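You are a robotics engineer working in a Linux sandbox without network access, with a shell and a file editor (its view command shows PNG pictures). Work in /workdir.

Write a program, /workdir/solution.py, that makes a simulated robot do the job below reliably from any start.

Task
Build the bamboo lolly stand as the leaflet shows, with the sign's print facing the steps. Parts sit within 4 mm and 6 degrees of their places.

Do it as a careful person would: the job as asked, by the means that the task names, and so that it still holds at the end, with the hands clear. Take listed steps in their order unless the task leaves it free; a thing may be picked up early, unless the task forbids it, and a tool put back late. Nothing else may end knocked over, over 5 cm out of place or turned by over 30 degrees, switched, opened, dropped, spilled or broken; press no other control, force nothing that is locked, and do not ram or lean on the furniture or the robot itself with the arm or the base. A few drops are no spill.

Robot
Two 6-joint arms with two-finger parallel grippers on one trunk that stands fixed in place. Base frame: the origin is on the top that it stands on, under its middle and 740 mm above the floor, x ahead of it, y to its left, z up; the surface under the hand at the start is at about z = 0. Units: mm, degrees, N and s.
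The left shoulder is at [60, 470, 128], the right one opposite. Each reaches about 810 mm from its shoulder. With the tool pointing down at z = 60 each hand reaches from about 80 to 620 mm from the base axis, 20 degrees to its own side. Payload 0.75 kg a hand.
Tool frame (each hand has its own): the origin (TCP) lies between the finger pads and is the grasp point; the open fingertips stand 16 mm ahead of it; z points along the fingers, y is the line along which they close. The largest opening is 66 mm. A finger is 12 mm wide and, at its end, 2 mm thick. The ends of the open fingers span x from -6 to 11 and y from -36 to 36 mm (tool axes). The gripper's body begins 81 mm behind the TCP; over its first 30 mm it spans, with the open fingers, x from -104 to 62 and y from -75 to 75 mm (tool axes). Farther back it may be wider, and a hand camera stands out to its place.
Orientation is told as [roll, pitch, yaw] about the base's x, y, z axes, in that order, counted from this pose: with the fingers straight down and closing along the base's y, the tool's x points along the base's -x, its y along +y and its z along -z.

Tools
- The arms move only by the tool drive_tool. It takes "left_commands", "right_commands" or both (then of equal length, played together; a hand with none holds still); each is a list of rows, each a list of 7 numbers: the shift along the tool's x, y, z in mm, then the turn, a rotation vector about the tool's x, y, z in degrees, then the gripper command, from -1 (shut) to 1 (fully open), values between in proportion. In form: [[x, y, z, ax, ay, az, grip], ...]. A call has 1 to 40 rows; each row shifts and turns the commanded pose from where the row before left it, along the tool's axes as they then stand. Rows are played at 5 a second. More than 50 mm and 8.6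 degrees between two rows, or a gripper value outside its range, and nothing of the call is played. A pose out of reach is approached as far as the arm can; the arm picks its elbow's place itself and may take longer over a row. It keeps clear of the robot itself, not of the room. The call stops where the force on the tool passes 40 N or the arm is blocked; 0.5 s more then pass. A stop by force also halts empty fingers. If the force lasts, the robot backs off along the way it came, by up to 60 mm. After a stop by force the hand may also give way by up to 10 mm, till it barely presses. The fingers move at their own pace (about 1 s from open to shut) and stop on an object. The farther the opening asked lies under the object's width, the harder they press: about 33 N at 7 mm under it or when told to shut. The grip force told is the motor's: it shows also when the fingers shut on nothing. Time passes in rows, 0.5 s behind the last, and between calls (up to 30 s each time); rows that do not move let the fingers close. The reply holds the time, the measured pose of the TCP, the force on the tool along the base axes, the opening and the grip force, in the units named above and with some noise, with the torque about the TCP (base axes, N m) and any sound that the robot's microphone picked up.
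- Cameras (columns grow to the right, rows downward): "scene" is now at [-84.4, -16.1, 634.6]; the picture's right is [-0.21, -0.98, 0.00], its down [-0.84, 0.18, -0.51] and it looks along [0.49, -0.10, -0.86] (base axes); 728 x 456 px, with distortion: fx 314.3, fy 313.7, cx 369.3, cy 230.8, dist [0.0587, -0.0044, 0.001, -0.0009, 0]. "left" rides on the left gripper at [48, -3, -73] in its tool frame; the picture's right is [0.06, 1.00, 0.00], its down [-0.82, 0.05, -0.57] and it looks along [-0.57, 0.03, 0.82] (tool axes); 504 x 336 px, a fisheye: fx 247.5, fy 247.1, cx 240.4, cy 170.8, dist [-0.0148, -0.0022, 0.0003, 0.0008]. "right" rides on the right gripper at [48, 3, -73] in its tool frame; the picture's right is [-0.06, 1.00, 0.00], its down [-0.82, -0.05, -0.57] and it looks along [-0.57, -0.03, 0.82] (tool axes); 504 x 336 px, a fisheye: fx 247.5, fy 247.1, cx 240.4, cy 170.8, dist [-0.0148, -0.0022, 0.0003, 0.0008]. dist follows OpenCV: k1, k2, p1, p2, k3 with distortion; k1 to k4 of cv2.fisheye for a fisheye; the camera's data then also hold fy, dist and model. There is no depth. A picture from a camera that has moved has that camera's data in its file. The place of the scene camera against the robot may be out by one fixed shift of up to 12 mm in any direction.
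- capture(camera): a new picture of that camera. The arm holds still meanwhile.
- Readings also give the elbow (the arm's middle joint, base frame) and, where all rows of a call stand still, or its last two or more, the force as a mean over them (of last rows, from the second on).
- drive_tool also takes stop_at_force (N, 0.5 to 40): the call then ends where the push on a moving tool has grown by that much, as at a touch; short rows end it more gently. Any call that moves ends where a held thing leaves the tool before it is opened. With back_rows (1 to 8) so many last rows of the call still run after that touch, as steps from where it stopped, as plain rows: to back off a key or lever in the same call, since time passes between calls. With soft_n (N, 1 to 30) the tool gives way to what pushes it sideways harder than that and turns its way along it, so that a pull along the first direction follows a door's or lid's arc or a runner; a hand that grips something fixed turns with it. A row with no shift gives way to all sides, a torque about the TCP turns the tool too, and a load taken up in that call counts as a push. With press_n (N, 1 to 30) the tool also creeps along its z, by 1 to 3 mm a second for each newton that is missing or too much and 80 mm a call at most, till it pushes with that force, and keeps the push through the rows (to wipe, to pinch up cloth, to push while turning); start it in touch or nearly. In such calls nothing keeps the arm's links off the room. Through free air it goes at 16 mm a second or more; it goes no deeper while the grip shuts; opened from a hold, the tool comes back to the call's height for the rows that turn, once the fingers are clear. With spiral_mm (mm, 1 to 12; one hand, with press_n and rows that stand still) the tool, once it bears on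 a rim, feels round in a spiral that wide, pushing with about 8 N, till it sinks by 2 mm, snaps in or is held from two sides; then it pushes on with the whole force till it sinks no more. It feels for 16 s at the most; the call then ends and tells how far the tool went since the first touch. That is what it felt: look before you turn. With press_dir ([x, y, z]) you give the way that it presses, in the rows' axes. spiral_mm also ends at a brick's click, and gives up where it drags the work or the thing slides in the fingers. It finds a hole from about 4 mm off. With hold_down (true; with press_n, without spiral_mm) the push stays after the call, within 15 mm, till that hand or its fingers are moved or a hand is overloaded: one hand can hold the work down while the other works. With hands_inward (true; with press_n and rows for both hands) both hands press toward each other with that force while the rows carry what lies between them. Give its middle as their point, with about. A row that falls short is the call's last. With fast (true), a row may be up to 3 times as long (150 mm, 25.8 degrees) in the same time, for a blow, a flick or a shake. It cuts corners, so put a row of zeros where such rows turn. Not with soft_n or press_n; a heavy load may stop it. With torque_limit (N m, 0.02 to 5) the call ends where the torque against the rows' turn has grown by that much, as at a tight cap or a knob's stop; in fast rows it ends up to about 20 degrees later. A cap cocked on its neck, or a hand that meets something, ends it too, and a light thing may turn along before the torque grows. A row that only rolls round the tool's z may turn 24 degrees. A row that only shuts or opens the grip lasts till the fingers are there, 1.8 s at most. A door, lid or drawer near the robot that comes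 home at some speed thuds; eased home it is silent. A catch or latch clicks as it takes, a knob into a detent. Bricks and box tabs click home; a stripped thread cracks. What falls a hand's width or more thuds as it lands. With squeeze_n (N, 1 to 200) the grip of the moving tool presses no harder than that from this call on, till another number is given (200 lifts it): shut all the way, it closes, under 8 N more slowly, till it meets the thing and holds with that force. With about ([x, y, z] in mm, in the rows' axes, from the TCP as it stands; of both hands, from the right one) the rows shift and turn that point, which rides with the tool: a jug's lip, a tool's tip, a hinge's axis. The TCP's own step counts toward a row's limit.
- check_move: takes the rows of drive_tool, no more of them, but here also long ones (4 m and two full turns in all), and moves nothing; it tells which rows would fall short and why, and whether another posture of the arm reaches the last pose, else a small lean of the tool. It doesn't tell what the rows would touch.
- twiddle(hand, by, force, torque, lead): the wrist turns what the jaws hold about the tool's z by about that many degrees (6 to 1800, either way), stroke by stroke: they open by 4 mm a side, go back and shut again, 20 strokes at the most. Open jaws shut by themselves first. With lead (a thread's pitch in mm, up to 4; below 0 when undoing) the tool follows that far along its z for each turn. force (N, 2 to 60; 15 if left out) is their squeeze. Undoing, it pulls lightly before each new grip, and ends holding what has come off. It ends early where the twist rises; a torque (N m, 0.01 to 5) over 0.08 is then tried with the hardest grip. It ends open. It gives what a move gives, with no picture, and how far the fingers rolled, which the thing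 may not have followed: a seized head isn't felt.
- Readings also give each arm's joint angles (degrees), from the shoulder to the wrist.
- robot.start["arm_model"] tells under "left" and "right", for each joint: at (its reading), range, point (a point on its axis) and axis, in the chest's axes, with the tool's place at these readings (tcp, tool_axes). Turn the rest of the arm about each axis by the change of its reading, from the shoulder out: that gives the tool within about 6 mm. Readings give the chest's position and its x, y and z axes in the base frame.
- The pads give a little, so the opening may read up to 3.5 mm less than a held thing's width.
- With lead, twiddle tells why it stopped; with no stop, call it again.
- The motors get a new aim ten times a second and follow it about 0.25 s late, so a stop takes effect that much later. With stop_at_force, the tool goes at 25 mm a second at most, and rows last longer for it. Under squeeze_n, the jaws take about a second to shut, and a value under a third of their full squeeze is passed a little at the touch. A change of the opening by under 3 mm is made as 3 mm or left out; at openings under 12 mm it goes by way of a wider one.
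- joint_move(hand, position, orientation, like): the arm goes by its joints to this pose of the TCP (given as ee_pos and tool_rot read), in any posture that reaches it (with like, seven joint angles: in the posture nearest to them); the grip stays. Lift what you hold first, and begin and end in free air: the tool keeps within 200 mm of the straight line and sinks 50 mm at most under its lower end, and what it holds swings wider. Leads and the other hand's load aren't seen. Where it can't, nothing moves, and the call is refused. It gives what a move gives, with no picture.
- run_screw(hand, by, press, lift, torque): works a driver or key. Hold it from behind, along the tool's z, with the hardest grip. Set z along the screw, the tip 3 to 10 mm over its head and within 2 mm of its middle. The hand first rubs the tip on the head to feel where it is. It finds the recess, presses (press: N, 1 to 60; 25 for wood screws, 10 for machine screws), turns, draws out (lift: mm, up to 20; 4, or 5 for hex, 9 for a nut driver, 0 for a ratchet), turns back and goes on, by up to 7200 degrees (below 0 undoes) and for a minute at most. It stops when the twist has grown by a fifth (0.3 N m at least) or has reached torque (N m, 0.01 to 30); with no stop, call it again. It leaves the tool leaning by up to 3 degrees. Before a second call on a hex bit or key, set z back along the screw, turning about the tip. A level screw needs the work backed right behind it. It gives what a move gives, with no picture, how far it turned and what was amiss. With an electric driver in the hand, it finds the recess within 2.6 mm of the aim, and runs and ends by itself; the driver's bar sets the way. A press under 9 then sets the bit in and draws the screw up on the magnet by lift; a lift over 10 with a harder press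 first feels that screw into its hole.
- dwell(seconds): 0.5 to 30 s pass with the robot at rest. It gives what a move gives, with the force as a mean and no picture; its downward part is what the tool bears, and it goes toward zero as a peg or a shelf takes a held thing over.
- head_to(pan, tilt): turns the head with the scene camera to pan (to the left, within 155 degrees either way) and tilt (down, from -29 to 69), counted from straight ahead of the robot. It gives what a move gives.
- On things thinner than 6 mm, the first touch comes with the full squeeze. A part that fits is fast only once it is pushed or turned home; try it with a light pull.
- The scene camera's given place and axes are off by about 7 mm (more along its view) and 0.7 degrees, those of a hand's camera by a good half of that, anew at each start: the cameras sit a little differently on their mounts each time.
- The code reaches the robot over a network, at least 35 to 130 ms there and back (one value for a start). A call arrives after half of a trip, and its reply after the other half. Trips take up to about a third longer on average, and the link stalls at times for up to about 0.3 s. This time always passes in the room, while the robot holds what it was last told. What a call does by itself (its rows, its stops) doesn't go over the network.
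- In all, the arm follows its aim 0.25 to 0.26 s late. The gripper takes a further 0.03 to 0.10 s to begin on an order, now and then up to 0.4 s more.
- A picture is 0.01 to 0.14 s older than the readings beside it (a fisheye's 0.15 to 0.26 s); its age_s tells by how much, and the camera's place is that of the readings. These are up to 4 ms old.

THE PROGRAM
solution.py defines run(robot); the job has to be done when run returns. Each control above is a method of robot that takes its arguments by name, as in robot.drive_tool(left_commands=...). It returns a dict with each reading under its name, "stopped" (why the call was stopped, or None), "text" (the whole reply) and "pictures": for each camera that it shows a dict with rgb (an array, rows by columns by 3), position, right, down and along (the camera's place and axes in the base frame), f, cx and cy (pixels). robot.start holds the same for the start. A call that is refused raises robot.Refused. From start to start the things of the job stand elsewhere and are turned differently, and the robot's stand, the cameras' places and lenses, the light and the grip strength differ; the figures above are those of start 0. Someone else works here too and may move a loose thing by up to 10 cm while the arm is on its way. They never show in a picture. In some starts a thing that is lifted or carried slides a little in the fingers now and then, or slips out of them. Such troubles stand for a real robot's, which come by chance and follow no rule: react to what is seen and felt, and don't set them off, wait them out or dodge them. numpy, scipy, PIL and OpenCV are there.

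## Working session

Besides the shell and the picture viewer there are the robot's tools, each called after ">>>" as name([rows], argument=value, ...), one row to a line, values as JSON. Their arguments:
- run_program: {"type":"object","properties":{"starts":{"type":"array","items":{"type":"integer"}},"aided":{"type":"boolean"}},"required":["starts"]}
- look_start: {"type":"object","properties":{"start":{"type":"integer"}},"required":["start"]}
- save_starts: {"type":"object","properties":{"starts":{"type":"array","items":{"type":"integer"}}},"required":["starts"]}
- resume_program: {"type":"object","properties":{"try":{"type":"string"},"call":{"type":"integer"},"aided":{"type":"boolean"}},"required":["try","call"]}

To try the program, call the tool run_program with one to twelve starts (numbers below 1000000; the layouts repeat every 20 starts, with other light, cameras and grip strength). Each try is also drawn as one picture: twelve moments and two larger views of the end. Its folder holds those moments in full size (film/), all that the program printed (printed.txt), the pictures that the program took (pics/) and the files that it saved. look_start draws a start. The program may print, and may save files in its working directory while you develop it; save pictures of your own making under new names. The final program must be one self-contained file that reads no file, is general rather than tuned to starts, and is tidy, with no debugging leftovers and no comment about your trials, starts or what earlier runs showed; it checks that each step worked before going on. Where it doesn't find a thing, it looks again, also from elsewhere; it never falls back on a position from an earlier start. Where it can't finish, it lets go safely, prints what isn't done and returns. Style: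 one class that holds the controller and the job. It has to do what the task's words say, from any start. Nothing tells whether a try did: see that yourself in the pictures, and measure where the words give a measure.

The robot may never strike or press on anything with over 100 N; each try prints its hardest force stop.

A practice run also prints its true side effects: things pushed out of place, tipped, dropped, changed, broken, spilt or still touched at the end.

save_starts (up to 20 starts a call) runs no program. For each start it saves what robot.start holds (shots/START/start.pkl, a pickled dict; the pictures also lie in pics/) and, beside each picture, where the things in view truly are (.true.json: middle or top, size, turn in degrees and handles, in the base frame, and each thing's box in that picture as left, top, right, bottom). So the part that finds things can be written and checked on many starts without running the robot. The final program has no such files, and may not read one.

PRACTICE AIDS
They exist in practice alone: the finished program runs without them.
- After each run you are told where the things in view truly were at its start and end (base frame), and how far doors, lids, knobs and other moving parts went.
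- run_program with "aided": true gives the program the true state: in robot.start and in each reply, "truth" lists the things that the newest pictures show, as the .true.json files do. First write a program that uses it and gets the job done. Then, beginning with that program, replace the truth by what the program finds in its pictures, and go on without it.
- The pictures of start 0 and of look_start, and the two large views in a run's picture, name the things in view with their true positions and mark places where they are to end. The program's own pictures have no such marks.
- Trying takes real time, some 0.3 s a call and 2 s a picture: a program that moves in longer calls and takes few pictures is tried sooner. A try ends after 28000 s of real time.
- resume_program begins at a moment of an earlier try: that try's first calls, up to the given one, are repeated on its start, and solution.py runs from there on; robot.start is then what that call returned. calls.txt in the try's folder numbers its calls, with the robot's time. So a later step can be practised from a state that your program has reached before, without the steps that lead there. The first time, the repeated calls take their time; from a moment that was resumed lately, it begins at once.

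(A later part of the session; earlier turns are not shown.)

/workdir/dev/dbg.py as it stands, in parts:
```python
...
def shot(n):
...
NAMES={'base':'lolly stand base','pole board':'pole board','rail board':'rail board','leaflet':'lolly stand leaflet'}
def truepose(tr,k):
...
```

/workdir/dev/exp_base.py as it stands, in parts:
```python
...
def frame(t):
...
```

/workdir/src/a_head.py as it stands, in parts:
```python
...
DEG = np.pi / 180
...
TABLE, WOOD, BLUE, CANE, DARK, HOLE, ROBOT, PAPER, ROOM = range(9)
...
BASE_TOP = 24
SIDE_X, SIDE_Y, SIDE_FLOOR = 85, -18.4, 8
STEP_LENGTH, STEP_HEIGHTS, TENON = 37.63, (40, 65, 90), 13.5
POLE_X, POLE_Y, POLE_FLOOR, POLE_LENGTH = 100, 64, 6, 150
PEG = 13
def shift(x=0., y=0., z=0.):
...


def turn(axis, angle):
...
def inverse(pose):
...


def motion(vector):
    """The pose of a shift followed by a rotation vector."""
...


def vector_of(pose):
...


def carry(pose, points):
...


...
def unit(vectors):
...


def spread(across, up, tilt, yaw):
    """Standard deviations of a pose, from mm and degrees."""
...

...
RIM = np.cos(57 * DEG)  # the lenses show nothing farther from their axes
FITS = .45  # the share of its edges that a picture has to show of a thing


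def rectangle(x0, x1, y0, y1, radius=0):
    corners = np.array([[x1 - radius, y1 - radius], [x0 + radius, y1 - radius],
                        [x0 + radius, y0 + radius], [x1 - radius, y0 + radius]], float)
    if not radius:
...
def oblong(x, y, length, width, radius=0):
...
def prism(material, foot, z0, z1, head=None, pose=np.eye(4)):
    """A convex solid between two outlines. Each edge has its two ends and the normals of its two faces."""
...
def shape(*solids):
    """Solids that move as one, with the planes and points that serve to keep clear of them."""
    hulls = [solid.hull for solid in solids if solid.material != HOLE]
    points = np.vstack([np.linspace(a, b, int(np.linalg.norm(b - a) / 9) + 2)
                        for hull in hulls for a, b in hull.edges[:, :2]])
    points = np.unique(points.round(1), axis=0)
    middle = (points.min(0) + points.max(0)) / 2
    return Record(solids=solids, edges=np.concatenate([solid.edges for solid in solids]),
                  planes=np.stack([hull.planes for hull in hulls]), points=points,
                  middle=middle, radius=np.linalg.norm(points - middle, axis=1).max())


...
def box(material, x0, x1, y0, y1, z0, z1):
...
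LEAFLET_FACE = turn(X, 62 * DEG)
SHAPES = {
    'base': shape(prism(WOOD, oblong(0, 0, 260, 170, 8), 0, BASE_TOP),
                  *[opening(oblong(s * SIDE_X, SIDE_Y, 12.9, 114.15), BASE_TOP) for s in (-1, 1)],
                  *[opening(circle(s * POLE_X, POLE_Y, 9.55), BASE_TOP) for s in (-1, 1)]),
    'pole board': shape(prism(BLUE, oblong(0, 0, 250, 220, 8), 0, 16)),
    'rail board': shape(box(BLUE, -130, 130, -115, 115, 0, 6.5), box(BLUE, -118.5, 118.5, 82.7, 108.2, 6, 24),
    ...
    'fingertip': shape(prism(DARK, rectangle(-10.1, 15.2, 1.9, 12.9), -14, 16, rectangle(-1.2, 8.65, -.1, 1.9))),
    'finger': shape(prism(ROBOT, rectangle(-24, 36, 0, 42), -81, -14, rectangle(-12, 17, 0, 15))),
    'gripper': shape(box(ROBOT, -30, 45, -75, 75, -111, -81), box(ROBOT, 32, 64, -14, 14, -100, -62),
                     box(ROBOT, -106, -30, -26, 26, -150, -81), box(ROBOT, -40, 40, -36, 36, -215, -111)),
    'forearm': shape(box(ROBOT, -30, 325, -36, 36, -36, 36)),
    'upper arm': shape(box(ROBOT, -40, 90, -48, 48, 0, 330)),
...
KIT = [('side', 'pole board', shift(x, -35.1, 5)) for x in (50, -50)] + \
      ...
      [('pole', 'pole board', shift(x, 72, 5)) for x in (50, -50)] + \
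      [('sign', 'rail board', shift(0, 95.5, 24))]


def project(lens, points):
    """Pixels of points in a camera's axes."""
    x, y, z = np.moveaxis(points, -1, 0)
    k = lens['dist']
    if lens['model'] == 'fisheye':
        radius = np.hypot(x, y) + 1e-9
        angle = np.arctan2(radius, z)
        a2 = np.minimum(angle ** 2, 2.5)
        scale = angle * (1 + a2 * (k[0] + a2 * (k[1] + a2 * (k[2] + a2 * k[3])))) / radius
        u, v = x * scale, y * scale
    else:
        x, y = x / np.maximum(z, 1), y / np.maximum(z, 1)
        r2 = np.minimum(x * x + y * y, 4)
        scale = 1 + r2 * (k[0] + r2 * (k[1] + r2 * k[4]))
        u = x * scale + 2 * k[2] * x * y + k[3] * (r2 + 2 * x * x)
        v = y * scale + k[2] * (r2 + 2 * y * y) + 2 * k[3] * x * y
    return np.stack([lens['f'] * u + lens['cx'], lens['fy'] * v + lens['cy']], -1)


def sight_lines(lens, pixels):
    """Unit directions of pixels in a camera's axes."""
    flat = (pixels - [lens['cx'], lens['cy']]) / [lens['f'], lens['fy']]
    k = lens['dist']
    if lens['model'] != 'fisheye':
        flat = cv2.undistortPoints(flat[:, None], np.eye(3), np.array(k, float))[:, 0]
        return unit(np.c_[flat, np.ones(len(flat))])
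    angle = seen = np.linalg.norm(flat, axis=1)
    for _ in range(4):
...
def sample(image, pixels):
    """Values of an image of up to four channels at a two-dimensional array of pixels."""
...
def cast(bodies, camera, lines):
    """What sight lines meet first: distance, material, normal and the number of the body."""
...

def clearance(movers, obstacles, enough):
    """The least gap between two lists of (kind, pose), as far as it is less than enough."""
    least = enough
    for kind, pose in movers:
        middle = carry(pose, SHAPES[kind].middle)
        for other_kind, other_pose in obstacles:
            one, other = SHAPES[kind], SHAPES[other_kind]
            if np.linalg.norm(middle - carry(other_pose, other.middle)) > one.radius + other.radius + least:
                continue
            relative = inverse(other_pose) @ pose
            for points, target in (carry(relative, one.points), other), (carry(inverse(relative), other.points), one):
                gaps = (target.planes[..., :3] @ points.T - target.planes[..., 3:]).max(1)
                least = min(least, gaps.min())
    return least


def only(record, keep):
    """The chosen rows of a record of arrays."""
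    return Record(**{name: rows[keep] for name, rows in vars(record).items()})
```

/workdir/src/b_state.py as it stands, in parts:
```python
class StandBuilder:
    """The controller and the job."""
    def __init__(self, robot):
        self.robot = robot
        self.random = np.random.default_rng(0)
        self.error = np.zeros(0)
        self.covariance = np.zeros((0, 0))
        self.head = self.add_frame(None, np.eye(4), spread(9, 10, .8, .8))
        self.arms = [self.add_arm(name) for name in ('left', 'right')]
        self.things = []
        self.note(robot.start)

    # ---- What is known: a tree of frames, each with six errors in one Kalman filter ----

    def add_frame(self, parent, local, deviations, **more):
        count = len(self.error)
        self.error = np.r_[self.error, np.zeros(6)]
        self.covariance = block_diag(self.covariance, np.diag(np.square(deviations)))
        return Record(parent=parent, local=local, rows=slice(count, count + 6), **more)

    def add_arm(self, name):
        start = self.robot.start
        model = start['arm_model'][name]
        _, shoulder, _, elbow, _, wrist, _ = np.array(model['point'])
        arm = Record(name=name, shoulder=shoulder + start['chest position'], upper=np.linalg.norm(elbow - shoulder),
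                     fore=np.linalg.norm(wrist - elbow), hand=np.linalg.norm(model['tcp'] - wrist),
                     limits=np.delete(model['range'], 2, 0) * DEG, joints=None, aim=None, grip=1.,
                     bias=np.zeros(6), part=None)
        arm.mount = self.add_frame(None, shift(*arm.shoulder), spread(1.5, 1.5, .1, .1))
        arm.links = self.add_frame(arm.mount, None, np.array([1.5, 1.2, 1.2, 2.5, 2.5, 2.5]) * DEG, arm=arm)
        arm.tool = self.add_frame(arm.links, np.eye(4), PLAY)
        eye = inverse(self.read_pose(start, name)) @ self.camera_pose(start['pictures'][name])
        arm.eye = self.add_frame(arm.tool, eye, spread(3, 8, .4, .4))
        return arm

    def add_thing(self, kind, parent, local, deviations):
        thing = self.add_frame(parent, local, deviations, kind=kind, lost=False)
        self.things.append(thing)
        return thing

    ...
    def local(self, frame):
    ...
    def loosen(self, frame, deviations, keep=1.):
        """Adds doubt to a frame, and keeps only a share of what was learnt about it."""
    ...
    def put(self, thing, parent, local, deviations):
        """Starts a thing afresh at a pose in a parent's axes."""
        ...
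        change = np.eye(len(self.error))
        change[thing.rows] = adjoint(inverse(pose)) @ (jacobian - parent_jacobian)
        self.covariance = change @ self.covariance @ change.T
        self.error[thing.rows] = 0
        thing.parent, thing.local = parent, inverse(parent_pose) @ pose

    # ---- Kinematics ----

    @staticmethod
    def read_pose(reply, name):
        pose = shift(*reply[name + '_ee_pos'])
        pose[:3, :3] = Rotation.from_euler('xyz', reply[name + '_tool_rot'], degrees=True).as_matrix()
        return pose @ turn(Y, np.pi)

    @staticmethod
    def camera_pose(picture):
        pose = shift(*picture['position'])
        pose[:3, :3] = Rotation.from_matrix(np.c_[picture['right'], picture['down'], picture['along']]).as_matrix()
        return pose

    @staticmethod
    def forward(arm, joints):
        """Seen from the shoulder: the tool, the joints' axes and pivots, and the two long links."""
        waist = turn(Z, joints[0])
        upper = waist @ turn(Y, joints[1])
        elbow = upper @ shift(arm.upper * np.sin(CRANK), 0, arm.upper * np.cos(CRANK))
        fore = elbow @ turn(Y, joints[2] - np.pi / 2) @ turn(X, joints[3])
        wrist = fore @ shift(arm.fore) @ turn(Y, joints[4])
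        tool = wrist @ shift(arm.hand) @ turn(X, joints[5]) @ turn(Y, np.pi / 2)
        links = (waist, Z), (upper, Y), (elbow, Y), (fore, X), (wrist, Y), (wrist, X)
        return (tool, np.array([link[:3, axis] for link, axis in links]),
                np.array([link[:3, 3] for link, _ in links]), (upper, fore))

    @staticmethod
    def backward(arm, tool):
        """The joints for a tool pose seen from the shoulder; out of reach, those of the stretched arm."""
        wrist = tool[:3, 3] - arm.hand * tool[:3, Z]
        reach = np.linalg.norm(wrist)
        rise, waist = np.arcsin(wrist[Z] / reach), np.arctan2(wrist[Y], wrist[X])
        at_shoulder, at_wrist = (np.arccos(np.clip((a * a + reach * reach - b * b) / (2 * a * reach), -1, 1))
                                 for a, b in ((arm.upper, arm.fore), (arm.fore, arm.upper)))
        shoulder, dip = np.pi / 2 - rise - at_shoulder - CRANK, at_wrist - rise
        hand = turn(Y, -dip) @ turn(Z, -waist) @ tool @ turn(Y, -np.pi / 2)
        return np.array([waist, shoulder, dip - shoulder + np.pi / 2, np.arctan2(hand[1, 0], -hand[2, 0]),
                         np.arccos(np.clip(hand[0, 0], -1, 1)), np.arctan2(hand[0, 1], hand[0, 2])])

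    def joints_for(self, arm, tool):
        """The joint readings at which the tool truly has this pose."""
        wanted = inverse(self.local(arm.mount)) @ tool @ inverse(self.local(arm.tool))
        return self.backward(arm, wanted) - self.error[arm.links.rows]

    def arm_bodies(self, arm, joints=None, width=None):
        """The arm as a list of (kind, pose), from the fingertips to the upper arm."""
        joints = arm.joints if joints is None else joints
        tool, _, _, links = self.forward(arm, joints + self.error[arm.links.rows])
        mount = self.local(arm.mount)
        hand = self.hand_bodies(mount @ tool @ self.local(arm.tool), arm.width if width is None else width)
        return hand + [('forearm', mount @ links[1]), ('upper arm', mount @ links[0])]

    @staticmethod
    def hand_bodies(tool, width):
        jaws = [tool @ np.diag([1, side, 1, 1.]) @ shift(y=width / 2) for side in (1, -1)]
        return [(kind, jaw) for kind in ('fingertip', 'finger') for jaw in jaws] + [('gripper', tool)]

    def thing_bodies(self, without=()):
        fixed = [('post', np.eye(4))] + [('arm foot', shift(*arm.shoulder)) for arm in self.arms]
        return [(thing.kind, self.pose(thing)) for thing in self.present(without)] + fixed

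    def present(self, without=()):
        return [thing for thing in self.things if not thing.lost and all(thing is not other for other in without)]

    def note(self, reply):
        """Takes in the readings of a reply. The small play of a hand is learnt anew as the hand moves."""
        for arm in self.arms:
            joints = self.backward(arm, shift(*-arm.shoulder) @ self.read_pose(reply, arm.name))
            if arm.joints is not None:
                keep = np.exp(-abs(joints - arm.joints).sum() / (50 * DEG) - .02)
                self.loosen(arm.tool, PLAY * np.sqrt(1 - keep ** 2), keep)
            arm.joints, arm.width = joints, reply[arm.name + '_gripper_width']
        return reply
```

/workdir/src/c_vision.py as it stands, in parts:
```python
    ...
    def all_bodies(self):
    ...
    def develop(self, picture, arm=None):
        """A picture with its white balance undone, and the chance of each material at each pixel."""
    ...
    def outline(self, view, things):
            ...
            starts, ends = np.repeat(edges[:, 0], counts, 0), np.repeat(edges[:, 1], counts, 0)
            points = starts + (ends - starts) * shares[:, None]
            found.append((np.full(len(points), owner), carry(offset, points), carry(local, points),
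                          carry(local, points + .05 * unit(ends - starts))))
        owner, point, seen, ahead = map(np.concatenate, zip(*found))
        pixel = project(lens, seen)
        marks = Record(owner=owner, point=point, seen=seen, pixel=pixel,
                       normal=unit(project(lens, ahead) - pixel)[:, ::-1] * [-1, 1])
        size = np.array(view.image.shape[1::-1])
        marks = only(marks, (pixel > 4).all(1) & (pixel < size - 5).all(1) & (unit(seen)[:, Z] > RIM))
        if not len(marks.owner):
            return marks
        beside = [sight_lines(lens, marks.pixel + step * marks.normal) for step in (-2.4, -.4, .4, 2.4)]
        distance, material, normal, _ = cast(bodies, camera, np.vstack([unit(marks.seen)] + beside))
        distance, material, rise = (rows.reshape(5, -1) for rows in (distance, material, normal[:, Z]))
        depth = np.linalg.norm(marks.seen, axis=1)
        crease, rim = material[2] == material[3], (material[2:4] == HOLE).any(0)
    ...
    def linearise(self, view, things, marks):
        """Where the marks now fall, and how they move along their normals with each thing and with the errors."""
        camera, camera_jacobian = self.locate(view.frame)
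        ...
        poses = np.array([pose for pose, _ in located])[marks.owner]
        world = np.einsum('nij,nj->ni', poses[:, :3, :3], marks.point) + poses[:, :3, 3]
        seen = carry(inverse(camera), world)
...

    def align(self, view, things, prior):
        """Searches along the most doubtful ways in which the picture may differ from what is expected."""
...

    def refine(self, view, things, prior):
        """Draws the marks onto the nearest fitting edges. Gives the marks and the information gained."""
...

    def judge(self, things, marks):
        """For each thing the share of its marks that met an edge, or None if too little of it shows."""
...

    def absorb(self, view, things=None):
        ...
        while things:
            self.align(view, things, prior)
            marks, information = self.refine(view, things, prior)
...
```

View /workdir/dev/m1.png

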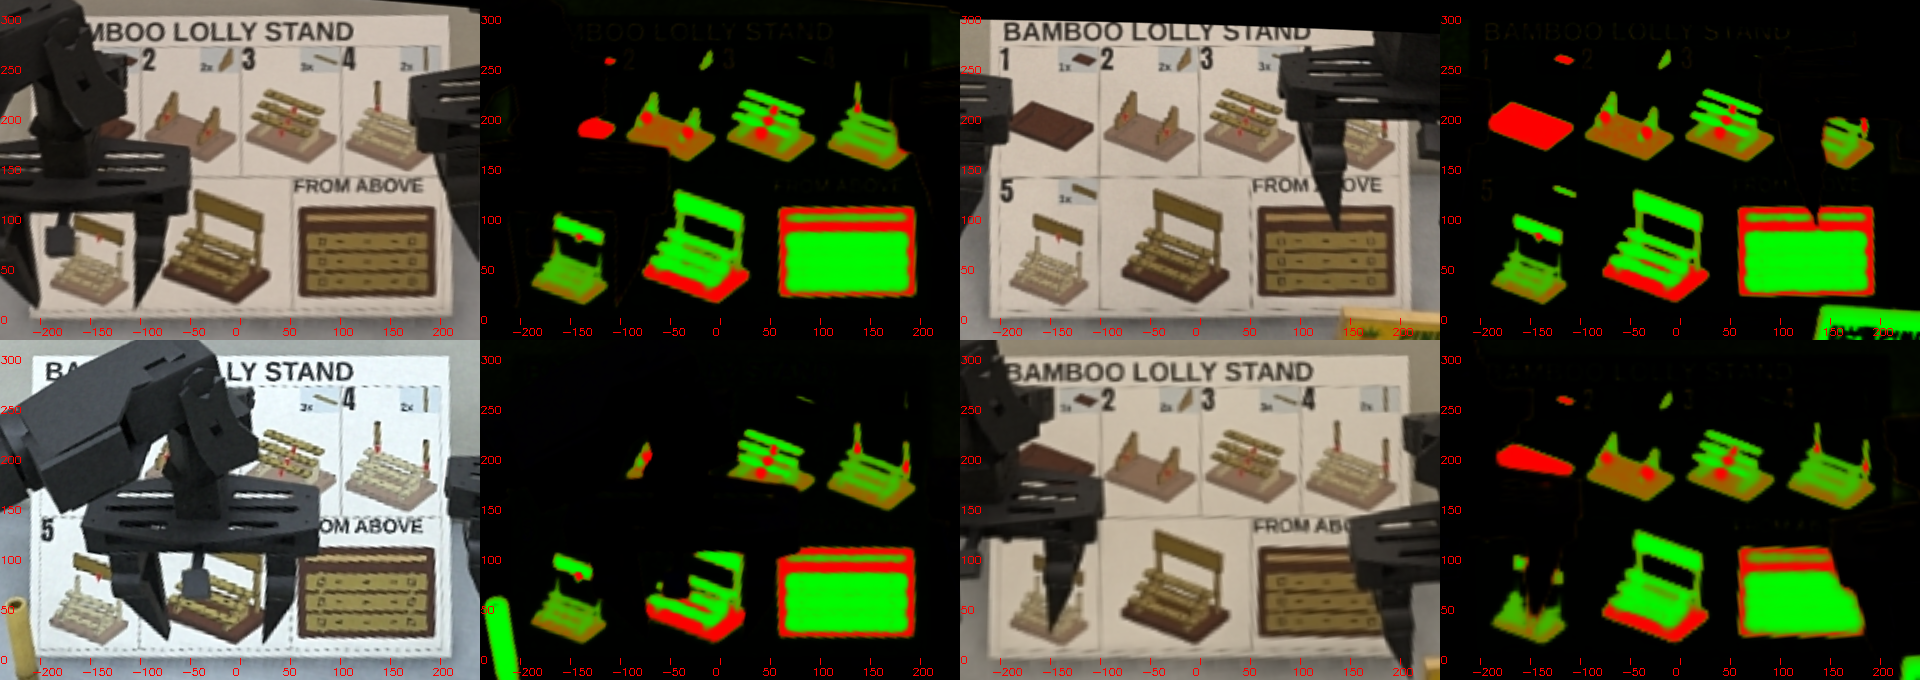

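```bash
cd /workdir; python3 - <<'E'
import re
p='src/a_head.py';s=open(p).read()
s=s.replace('''FITS = .45  # the share of its edges that a picture has to show of a thing
''','''FITS = .45  # the share of its edges that a picture has to show of a thing
SAG, SAG_RATE = np.array([[0, -.19, 0, -.04, -.04, 0], [0, -.184, -.1, -.5, -.22, 0]]) * DEG  # the rates are per N m
FRICTION, FRICTION_RATE = np.array([[.06, .42, .18, .04, .06, .1], [0, .088, 0, 0, 0, 0]]) * DEG
OPEN = 66
STAND_OFF = 55  # how far a hand stays back from a grasp before and after it
''')
a=s.index("    'finger': shape(");b=s.index("    'forearm'")
s=s[:a]+'''    'finger': shape(prism(ROBOT, rectangle(-28, 31, 5, 30), -48, -14, rectangle(-12, 16, 1.9, 14.5)),
                    box(ROBOT, -27, 30, 5, 31, -79, -48)),
    'gripper': shape(box(ROBOT, -32, 32, -76, 76, -103, -79), box(ROBOT, 32, 62, -12, 12, -95, -72),
                     box(ROBOT, -117, -35, -32, 32, -137, -96), box(ROBOT, -42, 32, -36, 36, -140, -100),
                     box(ROBOT, -50, 50, -50, 50, -225, -137)),
'''+s[b:]
s=s.replace('''      [('sign', 'rail board', shift(0, 95.5, 24))]
''','''      [('sign', 'rail board', shift(0, 95.5, 24))]

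# The leaflet's pictures and the white between them: middle, width and height.
LEAFLET_PICTURES = ((-148, 193, 44, 20), (-50, 180, 46, 16), (50, 190, 46, 36), (148, 180, 46, 22),
                    (-150, 40, 40, 20), (-20, 55, 56, 42), (126, 68, 120, 76))
LEAFLET_BLANKS = (-100, 143, 180, 8), (100, 135, 180, 20), (-95, 80, 14, 80), (47, 80, 8, 80), (0, 275, 380, 16)


def grasps(width, points, leans, pose=np.eye(4), cost=0.):
    """Grasps from above that close along the y of a pose, leaning about it, with the hand either way round."""
    return [Record(pose=shift(*point) @ pose @ turn(Y, lean * DEG) @ turn(X, np.pi) @ turn(Z, roll), width=width,
                   cost=cost + extra + (lean / 70) ** 2)
            for *point, extra in points for lean in leans for roll in (0, np.pi)]


# For each kind of part: how deep it goes in, the turns that leave it alike, and its grasps.
LEANS = range(-60, 61, 15)
HALF_TURN = turn(Z, np.pi)
PARTS = {
    'side': Record(depth=BASE_TOP - SIDE_FLOOR, alike=[np.eye(4)],
                   grasps=grasps(11.7, [(0, 8, 52, 0), (0, 37, 70, .3), (0, -6, 52, .3), (0, 40, 52, .5)],
                                 LEANS, turn(Z, np.pi / 2))),
    'rail': Record(depth=TENON, alike=[np.eye(4), HALF_TURN],
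                   grasps=grasps(32, [(x, 0, 7, (x / 40) ** 2) for x in (0, -25, 25, -50, 50)], LEANS)),
    'pole': Record(depth=BASE_TOP - POLE_FLOOR, alike=[turn(Z, angle * DEG) for angle in range(0, 360, 20)],
                   grasps=grasps(17.8, [(0, 0, 135, .2), (0, 0, 110, 0), (0, 0, 80, .1)], range(15, 91, 15))),
    'sign': Record(depth=PEG, alike=[np.eye(4)],
                   grasps=grasps(11.6, [(x, 0, 40, (x / 45) ** 2) for x in (0, -30, 30, -60, 60)], LEANS)),
}
''')
s=s.replace('''    return Record(solids=solids, edges''','''    return Record(solids=solids, corners=np.vstack([hull.corners for hull in hulls]), edges''')
s=s.replace('''def clearance(movers, obstacles, enough):
    """The least gap between two lists of (kind, pose), as far as it is less than enough."""
    least = enough
    for kind, pose in movers:
        middle = carry(pose, SHAPES[kind].middle)
        for other_kind, other_pose in obstacles:
            one, other = SHAPES[kind], SHAPES[other_kind]
            if np.linalg.norm(middle - carry(other_pose, other.middle)) > one.radius + other.radius + least:
                continue
            relative = inverse(other_pose) @ pose
            for points, target in (carry(relative, one.points), other), (carry(inverse(relative), other.points), one):
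                gaps = (target.planes[..., :3] @ points.T - target.planes[..., 3:]).max(1)
                least = min(least, gaps.min())
    return least
''','''def clearance(movers, obstacles, enough):
    """The least gap between two lists of (kind, pose), as far as it is less than enough."""
    def gap(target, points):
        return (target.planes[..., :3] @ points.T - target.planes[..., 3:]).max(1).min()

    least = enough
    middles = np.array([carry(pose, SHAPES[kind].middle) for kind, pose in obstacles]).reshape(-1, 3)
    radii = np.array([SHAPES[kind].radius for kind, _ in obstacles])
    for kind, pose in movers:
        one = SHAPES[kind]
        for index in np.flatnonzero(np.linalg.norm(middles - carry(pose, one.middle), axis=1) < radii + one.radius + least):
            other_kind, other_pose = obstacles[index]
            other, relative = SHAPES[other_kind], inverse(other_pose) @ pose
            own_foot = (kind, other_kind) == ('upper arm', 'arm foot')
            if not own_foot and gap(other, carry(relative, one.middle[None])) < one.radius + least:
                least = min(least, gap(other, carry(relative, one.points)), gap(one, carry(inverse(relative), other.points)))
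    return least


def lowest(bodies):
    return min(carry(pose, SHAPES[kind].corners)[:, Z].min() for kind, pose in bodies)


def between(start, end, share):
    """A pose on the straight way from one pose to another."""
    return start @ motion(vector_of(inverse(start) @ end) * share)


def aimed(eye, target, roll):
    """The pose of a camera that looks at a point."""
    along = unit(target - eye)
    right = unit(np.cross(along, [0, 0, 1]))
    pose = shift(*eye)
    pose[:3, :3] = np.c_[right, np.cross(along, right), along]
    return pose @ turn(Z, roll)
''')
open(p,'w').write(s)

p='src/b_state.py';s=open(p).read()
s=s.replace("return Record(parent=parent, local=local, rows=slice(count, count + 6), **more)","return Record(rows=slice(count, count + 6), parent=parent, local=local, **more)")
s=s.replace("spread(1.5, 1.5, .1, .1))","spread(3, 2, .1, .1))")
s=s.replace('''joints=None, aim=None, grip=1.,
                     bias=np.zeros(6), part=None)''','''joints=None, aim=None, opening=OPEN,
                     bias=np.zeros(6), part=None, lens=start['pictures'][name])''')
s=s.replace("self.camera_pose(start['pictures'][name])","self.camera_pose(arm.lens)")
s=s.replace('''    def add_thing(self, kind, parent, local, deviations):
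        thing = self.add_frame(parent, local, deviations, kind=kind, lost=False)''','''    def add_thing(self, kind, parent=None, local=np.eye(4), deviations=np.zeros(6)):
        thing = self.add_frame(parent, local, deviations, kind=kind, lost=parent is None, fit=None)''')
s=s.replace('''        return [thing for thing in self.things if not thing.lost and all(thing is not other for other in without)]
''','''        return [thing for thing in self.things if thing not in without and not self.missing(thing)]

    def missing(self, frame):
        return frame is not None and (getattr(frame, 'lost', False) or self.missing(frame.parent))

    def family(self, thing):
        """A thing and all that it carries."""
        return [thing] + [other for other in self.things if other.parent is thing and not other.lost]
''')
s=s.replace('''            arm.joints, arm.width = joints, reply[arm.name + '_gripper_width']
''','''            arm.joints, arm.width = joints, reply[arm.name + '_gripper_width']
            arm.angles = reply[arm.name + '_joint angles']
''')
s=s.replace('''        self.things = []
        self.note(robot.start)
''','''        self.things = []
        self.carriers = {kind: self.add_thing(kind) for kind in ('base', 'pole board', 'rail board', 'leaflet')}
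        self.base = self.carriers['base']
        self.parts = [self.add_thing(kind, self.carriers[board], pose, spread(.5, .3, .3, .3)) for kind, board, pose in KIT]
        self.note(robot.start)
''')
open(p,'w').write(s)

p='src/c_vision.py';s=open(p).read()
s=s.replace("def align(self, view, things, prior):","def align(self, view, things):").replace("self.align(view, things, prior)","self.align(view, things)")
s=s.replace("size = np.array(view.image.shape[1::-1])","size = np.array(lens['rgb'].shape[1::-1])")
a=s.index("    def judge(")
s=s[:a]+'''    @staticmethod
    def judge(count, marks):
        """For each thing the share of its marks that met an edge, in its worst direction; None if too little shows."""
        shares = []
        for number in range(count):
            own = only(marks, marks.owner == number) if marks else None
            if own is None or len(own.owner) < 14:
                shares.append(None)
                continue
            met = (own.fit > 0) & (abs(own.miss) < 2.5 * own.noise)
            angles = np.arange(6) * np.pi / 6
            weights = (own.normal @ [np.cos(angles), np.sin(angles)]) ** 4
            worst = ((met @ weights + 5 * met.mean()) / (weights.sum(0) + 5)).min()
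            shares.append((met.mean() + worst) / 2)
        return shares

    def absorb(self, view, things):
        """Corrects the filter by a picture, leaving out things that don't fit it. Gives how well each one fits."""
        things = list(things) + ([view.arm.tool] if view.arm and view.arm.part is None else [])
        prior, verdicts = self.error.copy(), dict.fromkeys(map(id, things))
        while things:
            self.align(view, things)
            marks, information = self.refine(view, things, prior)
            shares = self.judge(len(things), marks)
            verdicts.update(zip(map(id, things), shares))
            view.marks = marks
            fitting = [thing for thing, share in zip(things, shares) if share is None or share > FITS]
            if len(fitting) == len(things):
                self.covariance = self.informed(information)
                break
            things, self.error = fitting, prior.copy()
        return verdicts

    def informed(self, information):
        covariance = np.linalg.solve(np.eye(len(self.error)) + self.covariance @ information, self.covariance)
        return (covariance + covariance.T) / 2

    def capture(self, eyes):
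        """Pictures of the cameras on these arms, with the robot at rest; None stands for the head."""
        self.note(self.robot.dwell(seconds=.5))
        names = [arm.name if arm else 'scene' for arm in eyes]
        pictures = [self.robot.capture(camera=name)['pictures'][name] for name in names]
        return [self.develop(picture, arm) for picture, arm in zip(pictures, eyes)]

    def study(self, views, things):
        """Takes in pictures, and notes for each thing how well it fitted the best of them."""
        verdicts = [self.absorb(view, things) for view in views]
        for thing in things:
            thing.fit = max((each[id(thing)] for each in verdicts if each[id(thing)] is not None), default=None)

    def look(self, eyes, needed=()):
        """Looks with these cameras. Needed things that have shifted a little are followed, others count as lost."""
        views = self.capture(eyes)
        self.study(views, self.present([self.carriers['leaflet']]))
        for thing in needed:
            if thing.fit is not None and thing.fit < FITS + .1:
                self.follow(thing, views)
        return views

    def follow(self, thing, views):
        before = self.error.copy(), self.covariance.copy(), thing.fit
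        self.loosen(thing, spread(8, 0, 0, 4) if thing.parent is None else spread(5, 5, 7, 7))
        self.study(views, self.family(thing))
        if thing.fit is None or thing.fit < before[2] + .1:
            self.error, self.covariance, thing.fit = before
        if thing.fit < FITS:
            thing.lost = True
            raise LookupError(f'the {thing.kind} is not where it was')
'''
open(p,'w').write(s)
E
cat > src/d_search.py <<'E'

    # ---- Search ----

    def probes(self, thing):
        """Points within a thing and its load, and for each how much each material there speaks for the thing."""
        if thing.kind == 'leaflet':
            patches = [(patch, 1) for patch in LEAFLET_PICTURES] + [(patch, -1) for patch in LEAFLET_BLANKS]
            points = np.vstack([np.vstack([oblong(*patch), patch[:2]]) for patch, _ in patches])
            signs = np.repeat([sign for _, sign in patches], 5)
            return carry(LEAFLET_FACE, np.c_[points, 0 * signs]), np.outer(signs, [1.7, 0, 1.7, 0])
        points, votes = [], []
        for member in self.family(thing):
            solids = [solid for solid in SHAPES[member.kind].solids if solid.material != HOLE]
            count = 60 if member is thing else 12
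            sizes = np.array([solid.radius for solid in solids]) ** 2
            for solid in self.random.choice(solids, count, p=sizes / sizes.sum()):
                point = self.random.dirichlet(np.full(len(solid.corners), 1.2 / len(solid.corners))) @ solid.corners
                point += 1.5 * np.sign(solid.middle - point)
                points.append(point if member is thing else carry(self.local(member), point))
            vote = {WOOD: [1, 0, .3, .3], BLUE: [0, 1, .6, 0], CANE: [.3, 0, 1, 0]}[solids[0].material]
            votes += [vote] * count
        return np.array(points), np.array(votes)

    def unexplained(self, view):
        """The chances of the materials, evened out where known things or the robot are in the way."""
        height, width = view.chances.shape[:2]
        pixels = np.mgrid[1:height:3, 1:width:3][::-1].transpose(1, 2, 0)
        material = cast(self.all_bodies(), self.pose(view.frame), sight_lines(view.lens, pixels.reshape(-1, 2)))[1]
        material = cv2.resize(material.reshape(pixels.shape[:2]).astype(np.uint8), (width, height), interpolation=0)
        chances = view.chances.copy()
        for known in WOOD, BLUE, CANE:
            covered = cv2.dilate(np.isin(material, (known, PAPER)).astype(np.uint8), np.ones((5, 5))) > 0
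            chances[covered, known - WOOD] *= .25
        chances[np.isin(material, (ROBOT, DARK))] = .2
        return chances

    def guesses(self, thing, views):
        """The few poses at which a thing covers its colours best."""
        points, votes = self.probes(thing)
        maps = [self.unexplained(view) for view in views]
        cameras = [self.pose(view.frame) for view in views]

        def score(turns, places, blurred):
            world = points @ turns.transpose(0, 2, 1) + places[:, None]
            total, count = 0, 0
            for view, camera, chances in zip(views, cameras, blurred):
                seen = carry(inverse(camera), world)
                pixels = project(view.lens, seen)
                inside = (unit(seen)[..., Z] > RIM) & ((pixels > 0) & (pixels < chances.shape[1::-1])).all(-1)
                total, count = total + (sample(chances, pixels) * votes).sum(-1) * inside, count + inside
            return ((total + .02) / (count + .1)).mean(1)

        colour = np.argmax(votes[0])
        rows, columns = np.nonzero(maps[0][..., colour] > .5)
        if not len(rows):
            return []
        count = 5000
        picks = self.random.integers(len(rows), size=count)
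        lines = sight_lines(views[0].lens, np.c_[columns, rows][picks]) @ cameras[0][:3, :3].T
        turns = Rotation.from_rotvec(np.outer(self.random.uniform(0, 2 * np.pi, count), [0, 0, 1])).as_matrix()
        anchors = np.einsum('nij,nj->ni', turns, self.random.choice(points[votes[:, colour] > 0], count))
        places = cameras[0][:3, 3] + lines * ((anchors[:, Z] - cameras[0][2, 3]) / np.minimum(lines[:, Z], -.01))[:, None] - anchors
        for size, keep in zip(np.geomspace(20, 2, 24), np.geomspace(400, 60, 24).astype(int)):
            blurred = [cv2.GaussianBlur(chances, (0, 0), size / 4) for chances in maps]
            scores = score(turns, places, blurred)
            best = np.argsort(-scores)[:keep]
            turns, places, scores = turns[best], places[best], scores[best]
            for _ in range(3):
                steps = self.random.normal(size=(len(best), 6)) * spread(size / 2, 0, 0, size / 3)
                tried = Rotation.from_rotvec(steps[:, 3:]).as_matrix() @ turns, places + steps[:, :3]
                gained = score(*tried, blurred)
                better = gained > scores
                turns[better], places[better], scores[better] = tried[0][better], tried[1][better], gained[better]
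        poses = []
        for index in np.argsort(-scores):
            pose = shift(*places[index])
            pose[:3, :3] = turns[index]
            apart = all(abs(carry(pose, points) - carry(other, points)).max() > 15 for other in poses)
            if apart and scores[index] > max(.45, .8 * scores.max()):
                poses.append(pose)
        return poses[:4]

    def search(self, thing, views):
        """Finds a lost thing, with what it carries, by its colours and then by its edges."""
        poses, doubt = self.guesses(thing, views), spread(7, 0, 0, 3)
        if thing.kind == 'leaflet':
            for pose in poses[:1]:
                self.put(thing, None, pose, doubt)
            return
        if thing.kind == 'base':
            poses = [pose @ half for pose in poses[:2] for half in (np.eye(4), HALF_TURN)]
        before, results = (self.error, self.covariance), []
        for pose in poses:
            self.error, self.covariance = before[0].copy(), before[1].copy()
            self.put(thing, None, pose, doubt)
            family = self.family(thing)
            self.study(views, family)
            if (thing.fit or 0) > FITS:
                results.append((sum(member.fit or 0 for member in family), pose, self.error, self.covariance))
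        thing.lost = not results
        _, thing.local, self.error, self.covariance = max(results, key=lambda each: each[0], default=(0, thing.local, *before))
E
cat > dev/t18.py <<'E'
from dbg import *
ims=[]
for n in range(20):
    st,tr=shot(n);b=StandBuilder(Record(start=st));t0=time.time();v=b.develop(st['pictures']['scene']);out=[]
    for k in('pole board','rail board','base','leaflet'):
        t=b.carriers[k];b.search(t,[v])
        d=vector_of(inverse(truepose(tr,k))@b.pose(t)) if NAMES[k] in tr else np.zeros(6)
        out.append('LOST' if t.lost else '%3d %3d %4.0f'%(d[0],d[1],d[5]/DEG))
    print(n,' | '.join(out),'%.1f'%(time.time()-t0))
E
cd dev; python3 t18.py
```

```text
0 -13  12   -0 | -10  15    0 |  13 -16    0 |  -8  18    2 3.4
1  -8 -11    1 | -18  -4    0 |  18   8    0 | -23   0   -3 3.6
2  -6   2   -0 | -14   2   -0 | -15   5   -0 |  -8   5    2 3.2
3   2 -10    0 |   4  -4    0 |   5   3    0 |   7   0    2 3.3
4   0   0   -0 |   0  -2   -0 |   0  -1    0 |   6   3   -0 4.7
5  -5   6    1 |  -5   6   -0 |   4  -6    0 |  -5  12   -0 3.1
6   2   2    1 |   0   2    0 |  -3   1    0 |   4   7   -0 4.1
7  12  19   -1 |  10  13   -1 | -18   9   -1 |  17  21   -0 3.4
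8  -6  18    0 |  -8  15    0 | -16  -8   -0 |   0  24    3 3.4
9   0  -2    1 |   0   0    0 |   0   0    0 |   5   4    2 2.6
10   1   1    1 |   1   7    0 |  -4   2    1 |   5   5   -0 4.4
11   9  -6   -0 |  10  -7   -0 |   8  -6   -0 |   7   3   -1 3.5
12   3  -8    0 |   4  -4   -0 |  -6  -1    1 |   6  -1    1 2.9
13   7  12   -1 |   5   6   -1 | -11   2   -0 |   7  10   -2 3.2
14   2   4   -0 |   3   5   -0 |   4   6   -0 |   8  11    0 3.5
15  -8   0   -1 |  -9  -5   -1 |  -9  -3   -1 |  -4   3   -2 2.9
16   5  20   -1 |  -6   8   -1 |  14  -6   -1 |   1  18   -1 2.8
17  -9  -7   -0 |  -7  -7    1 |  -5   8    0 |  -4  -4   -0 4.3
18  -2   0   -0 |  -7   1    1 |  -5   6   -0 |   0   8    2 5.5
19  -2   2   -1 |   0  -2   -0 |   1   0   -0 | LOST 3.6
```

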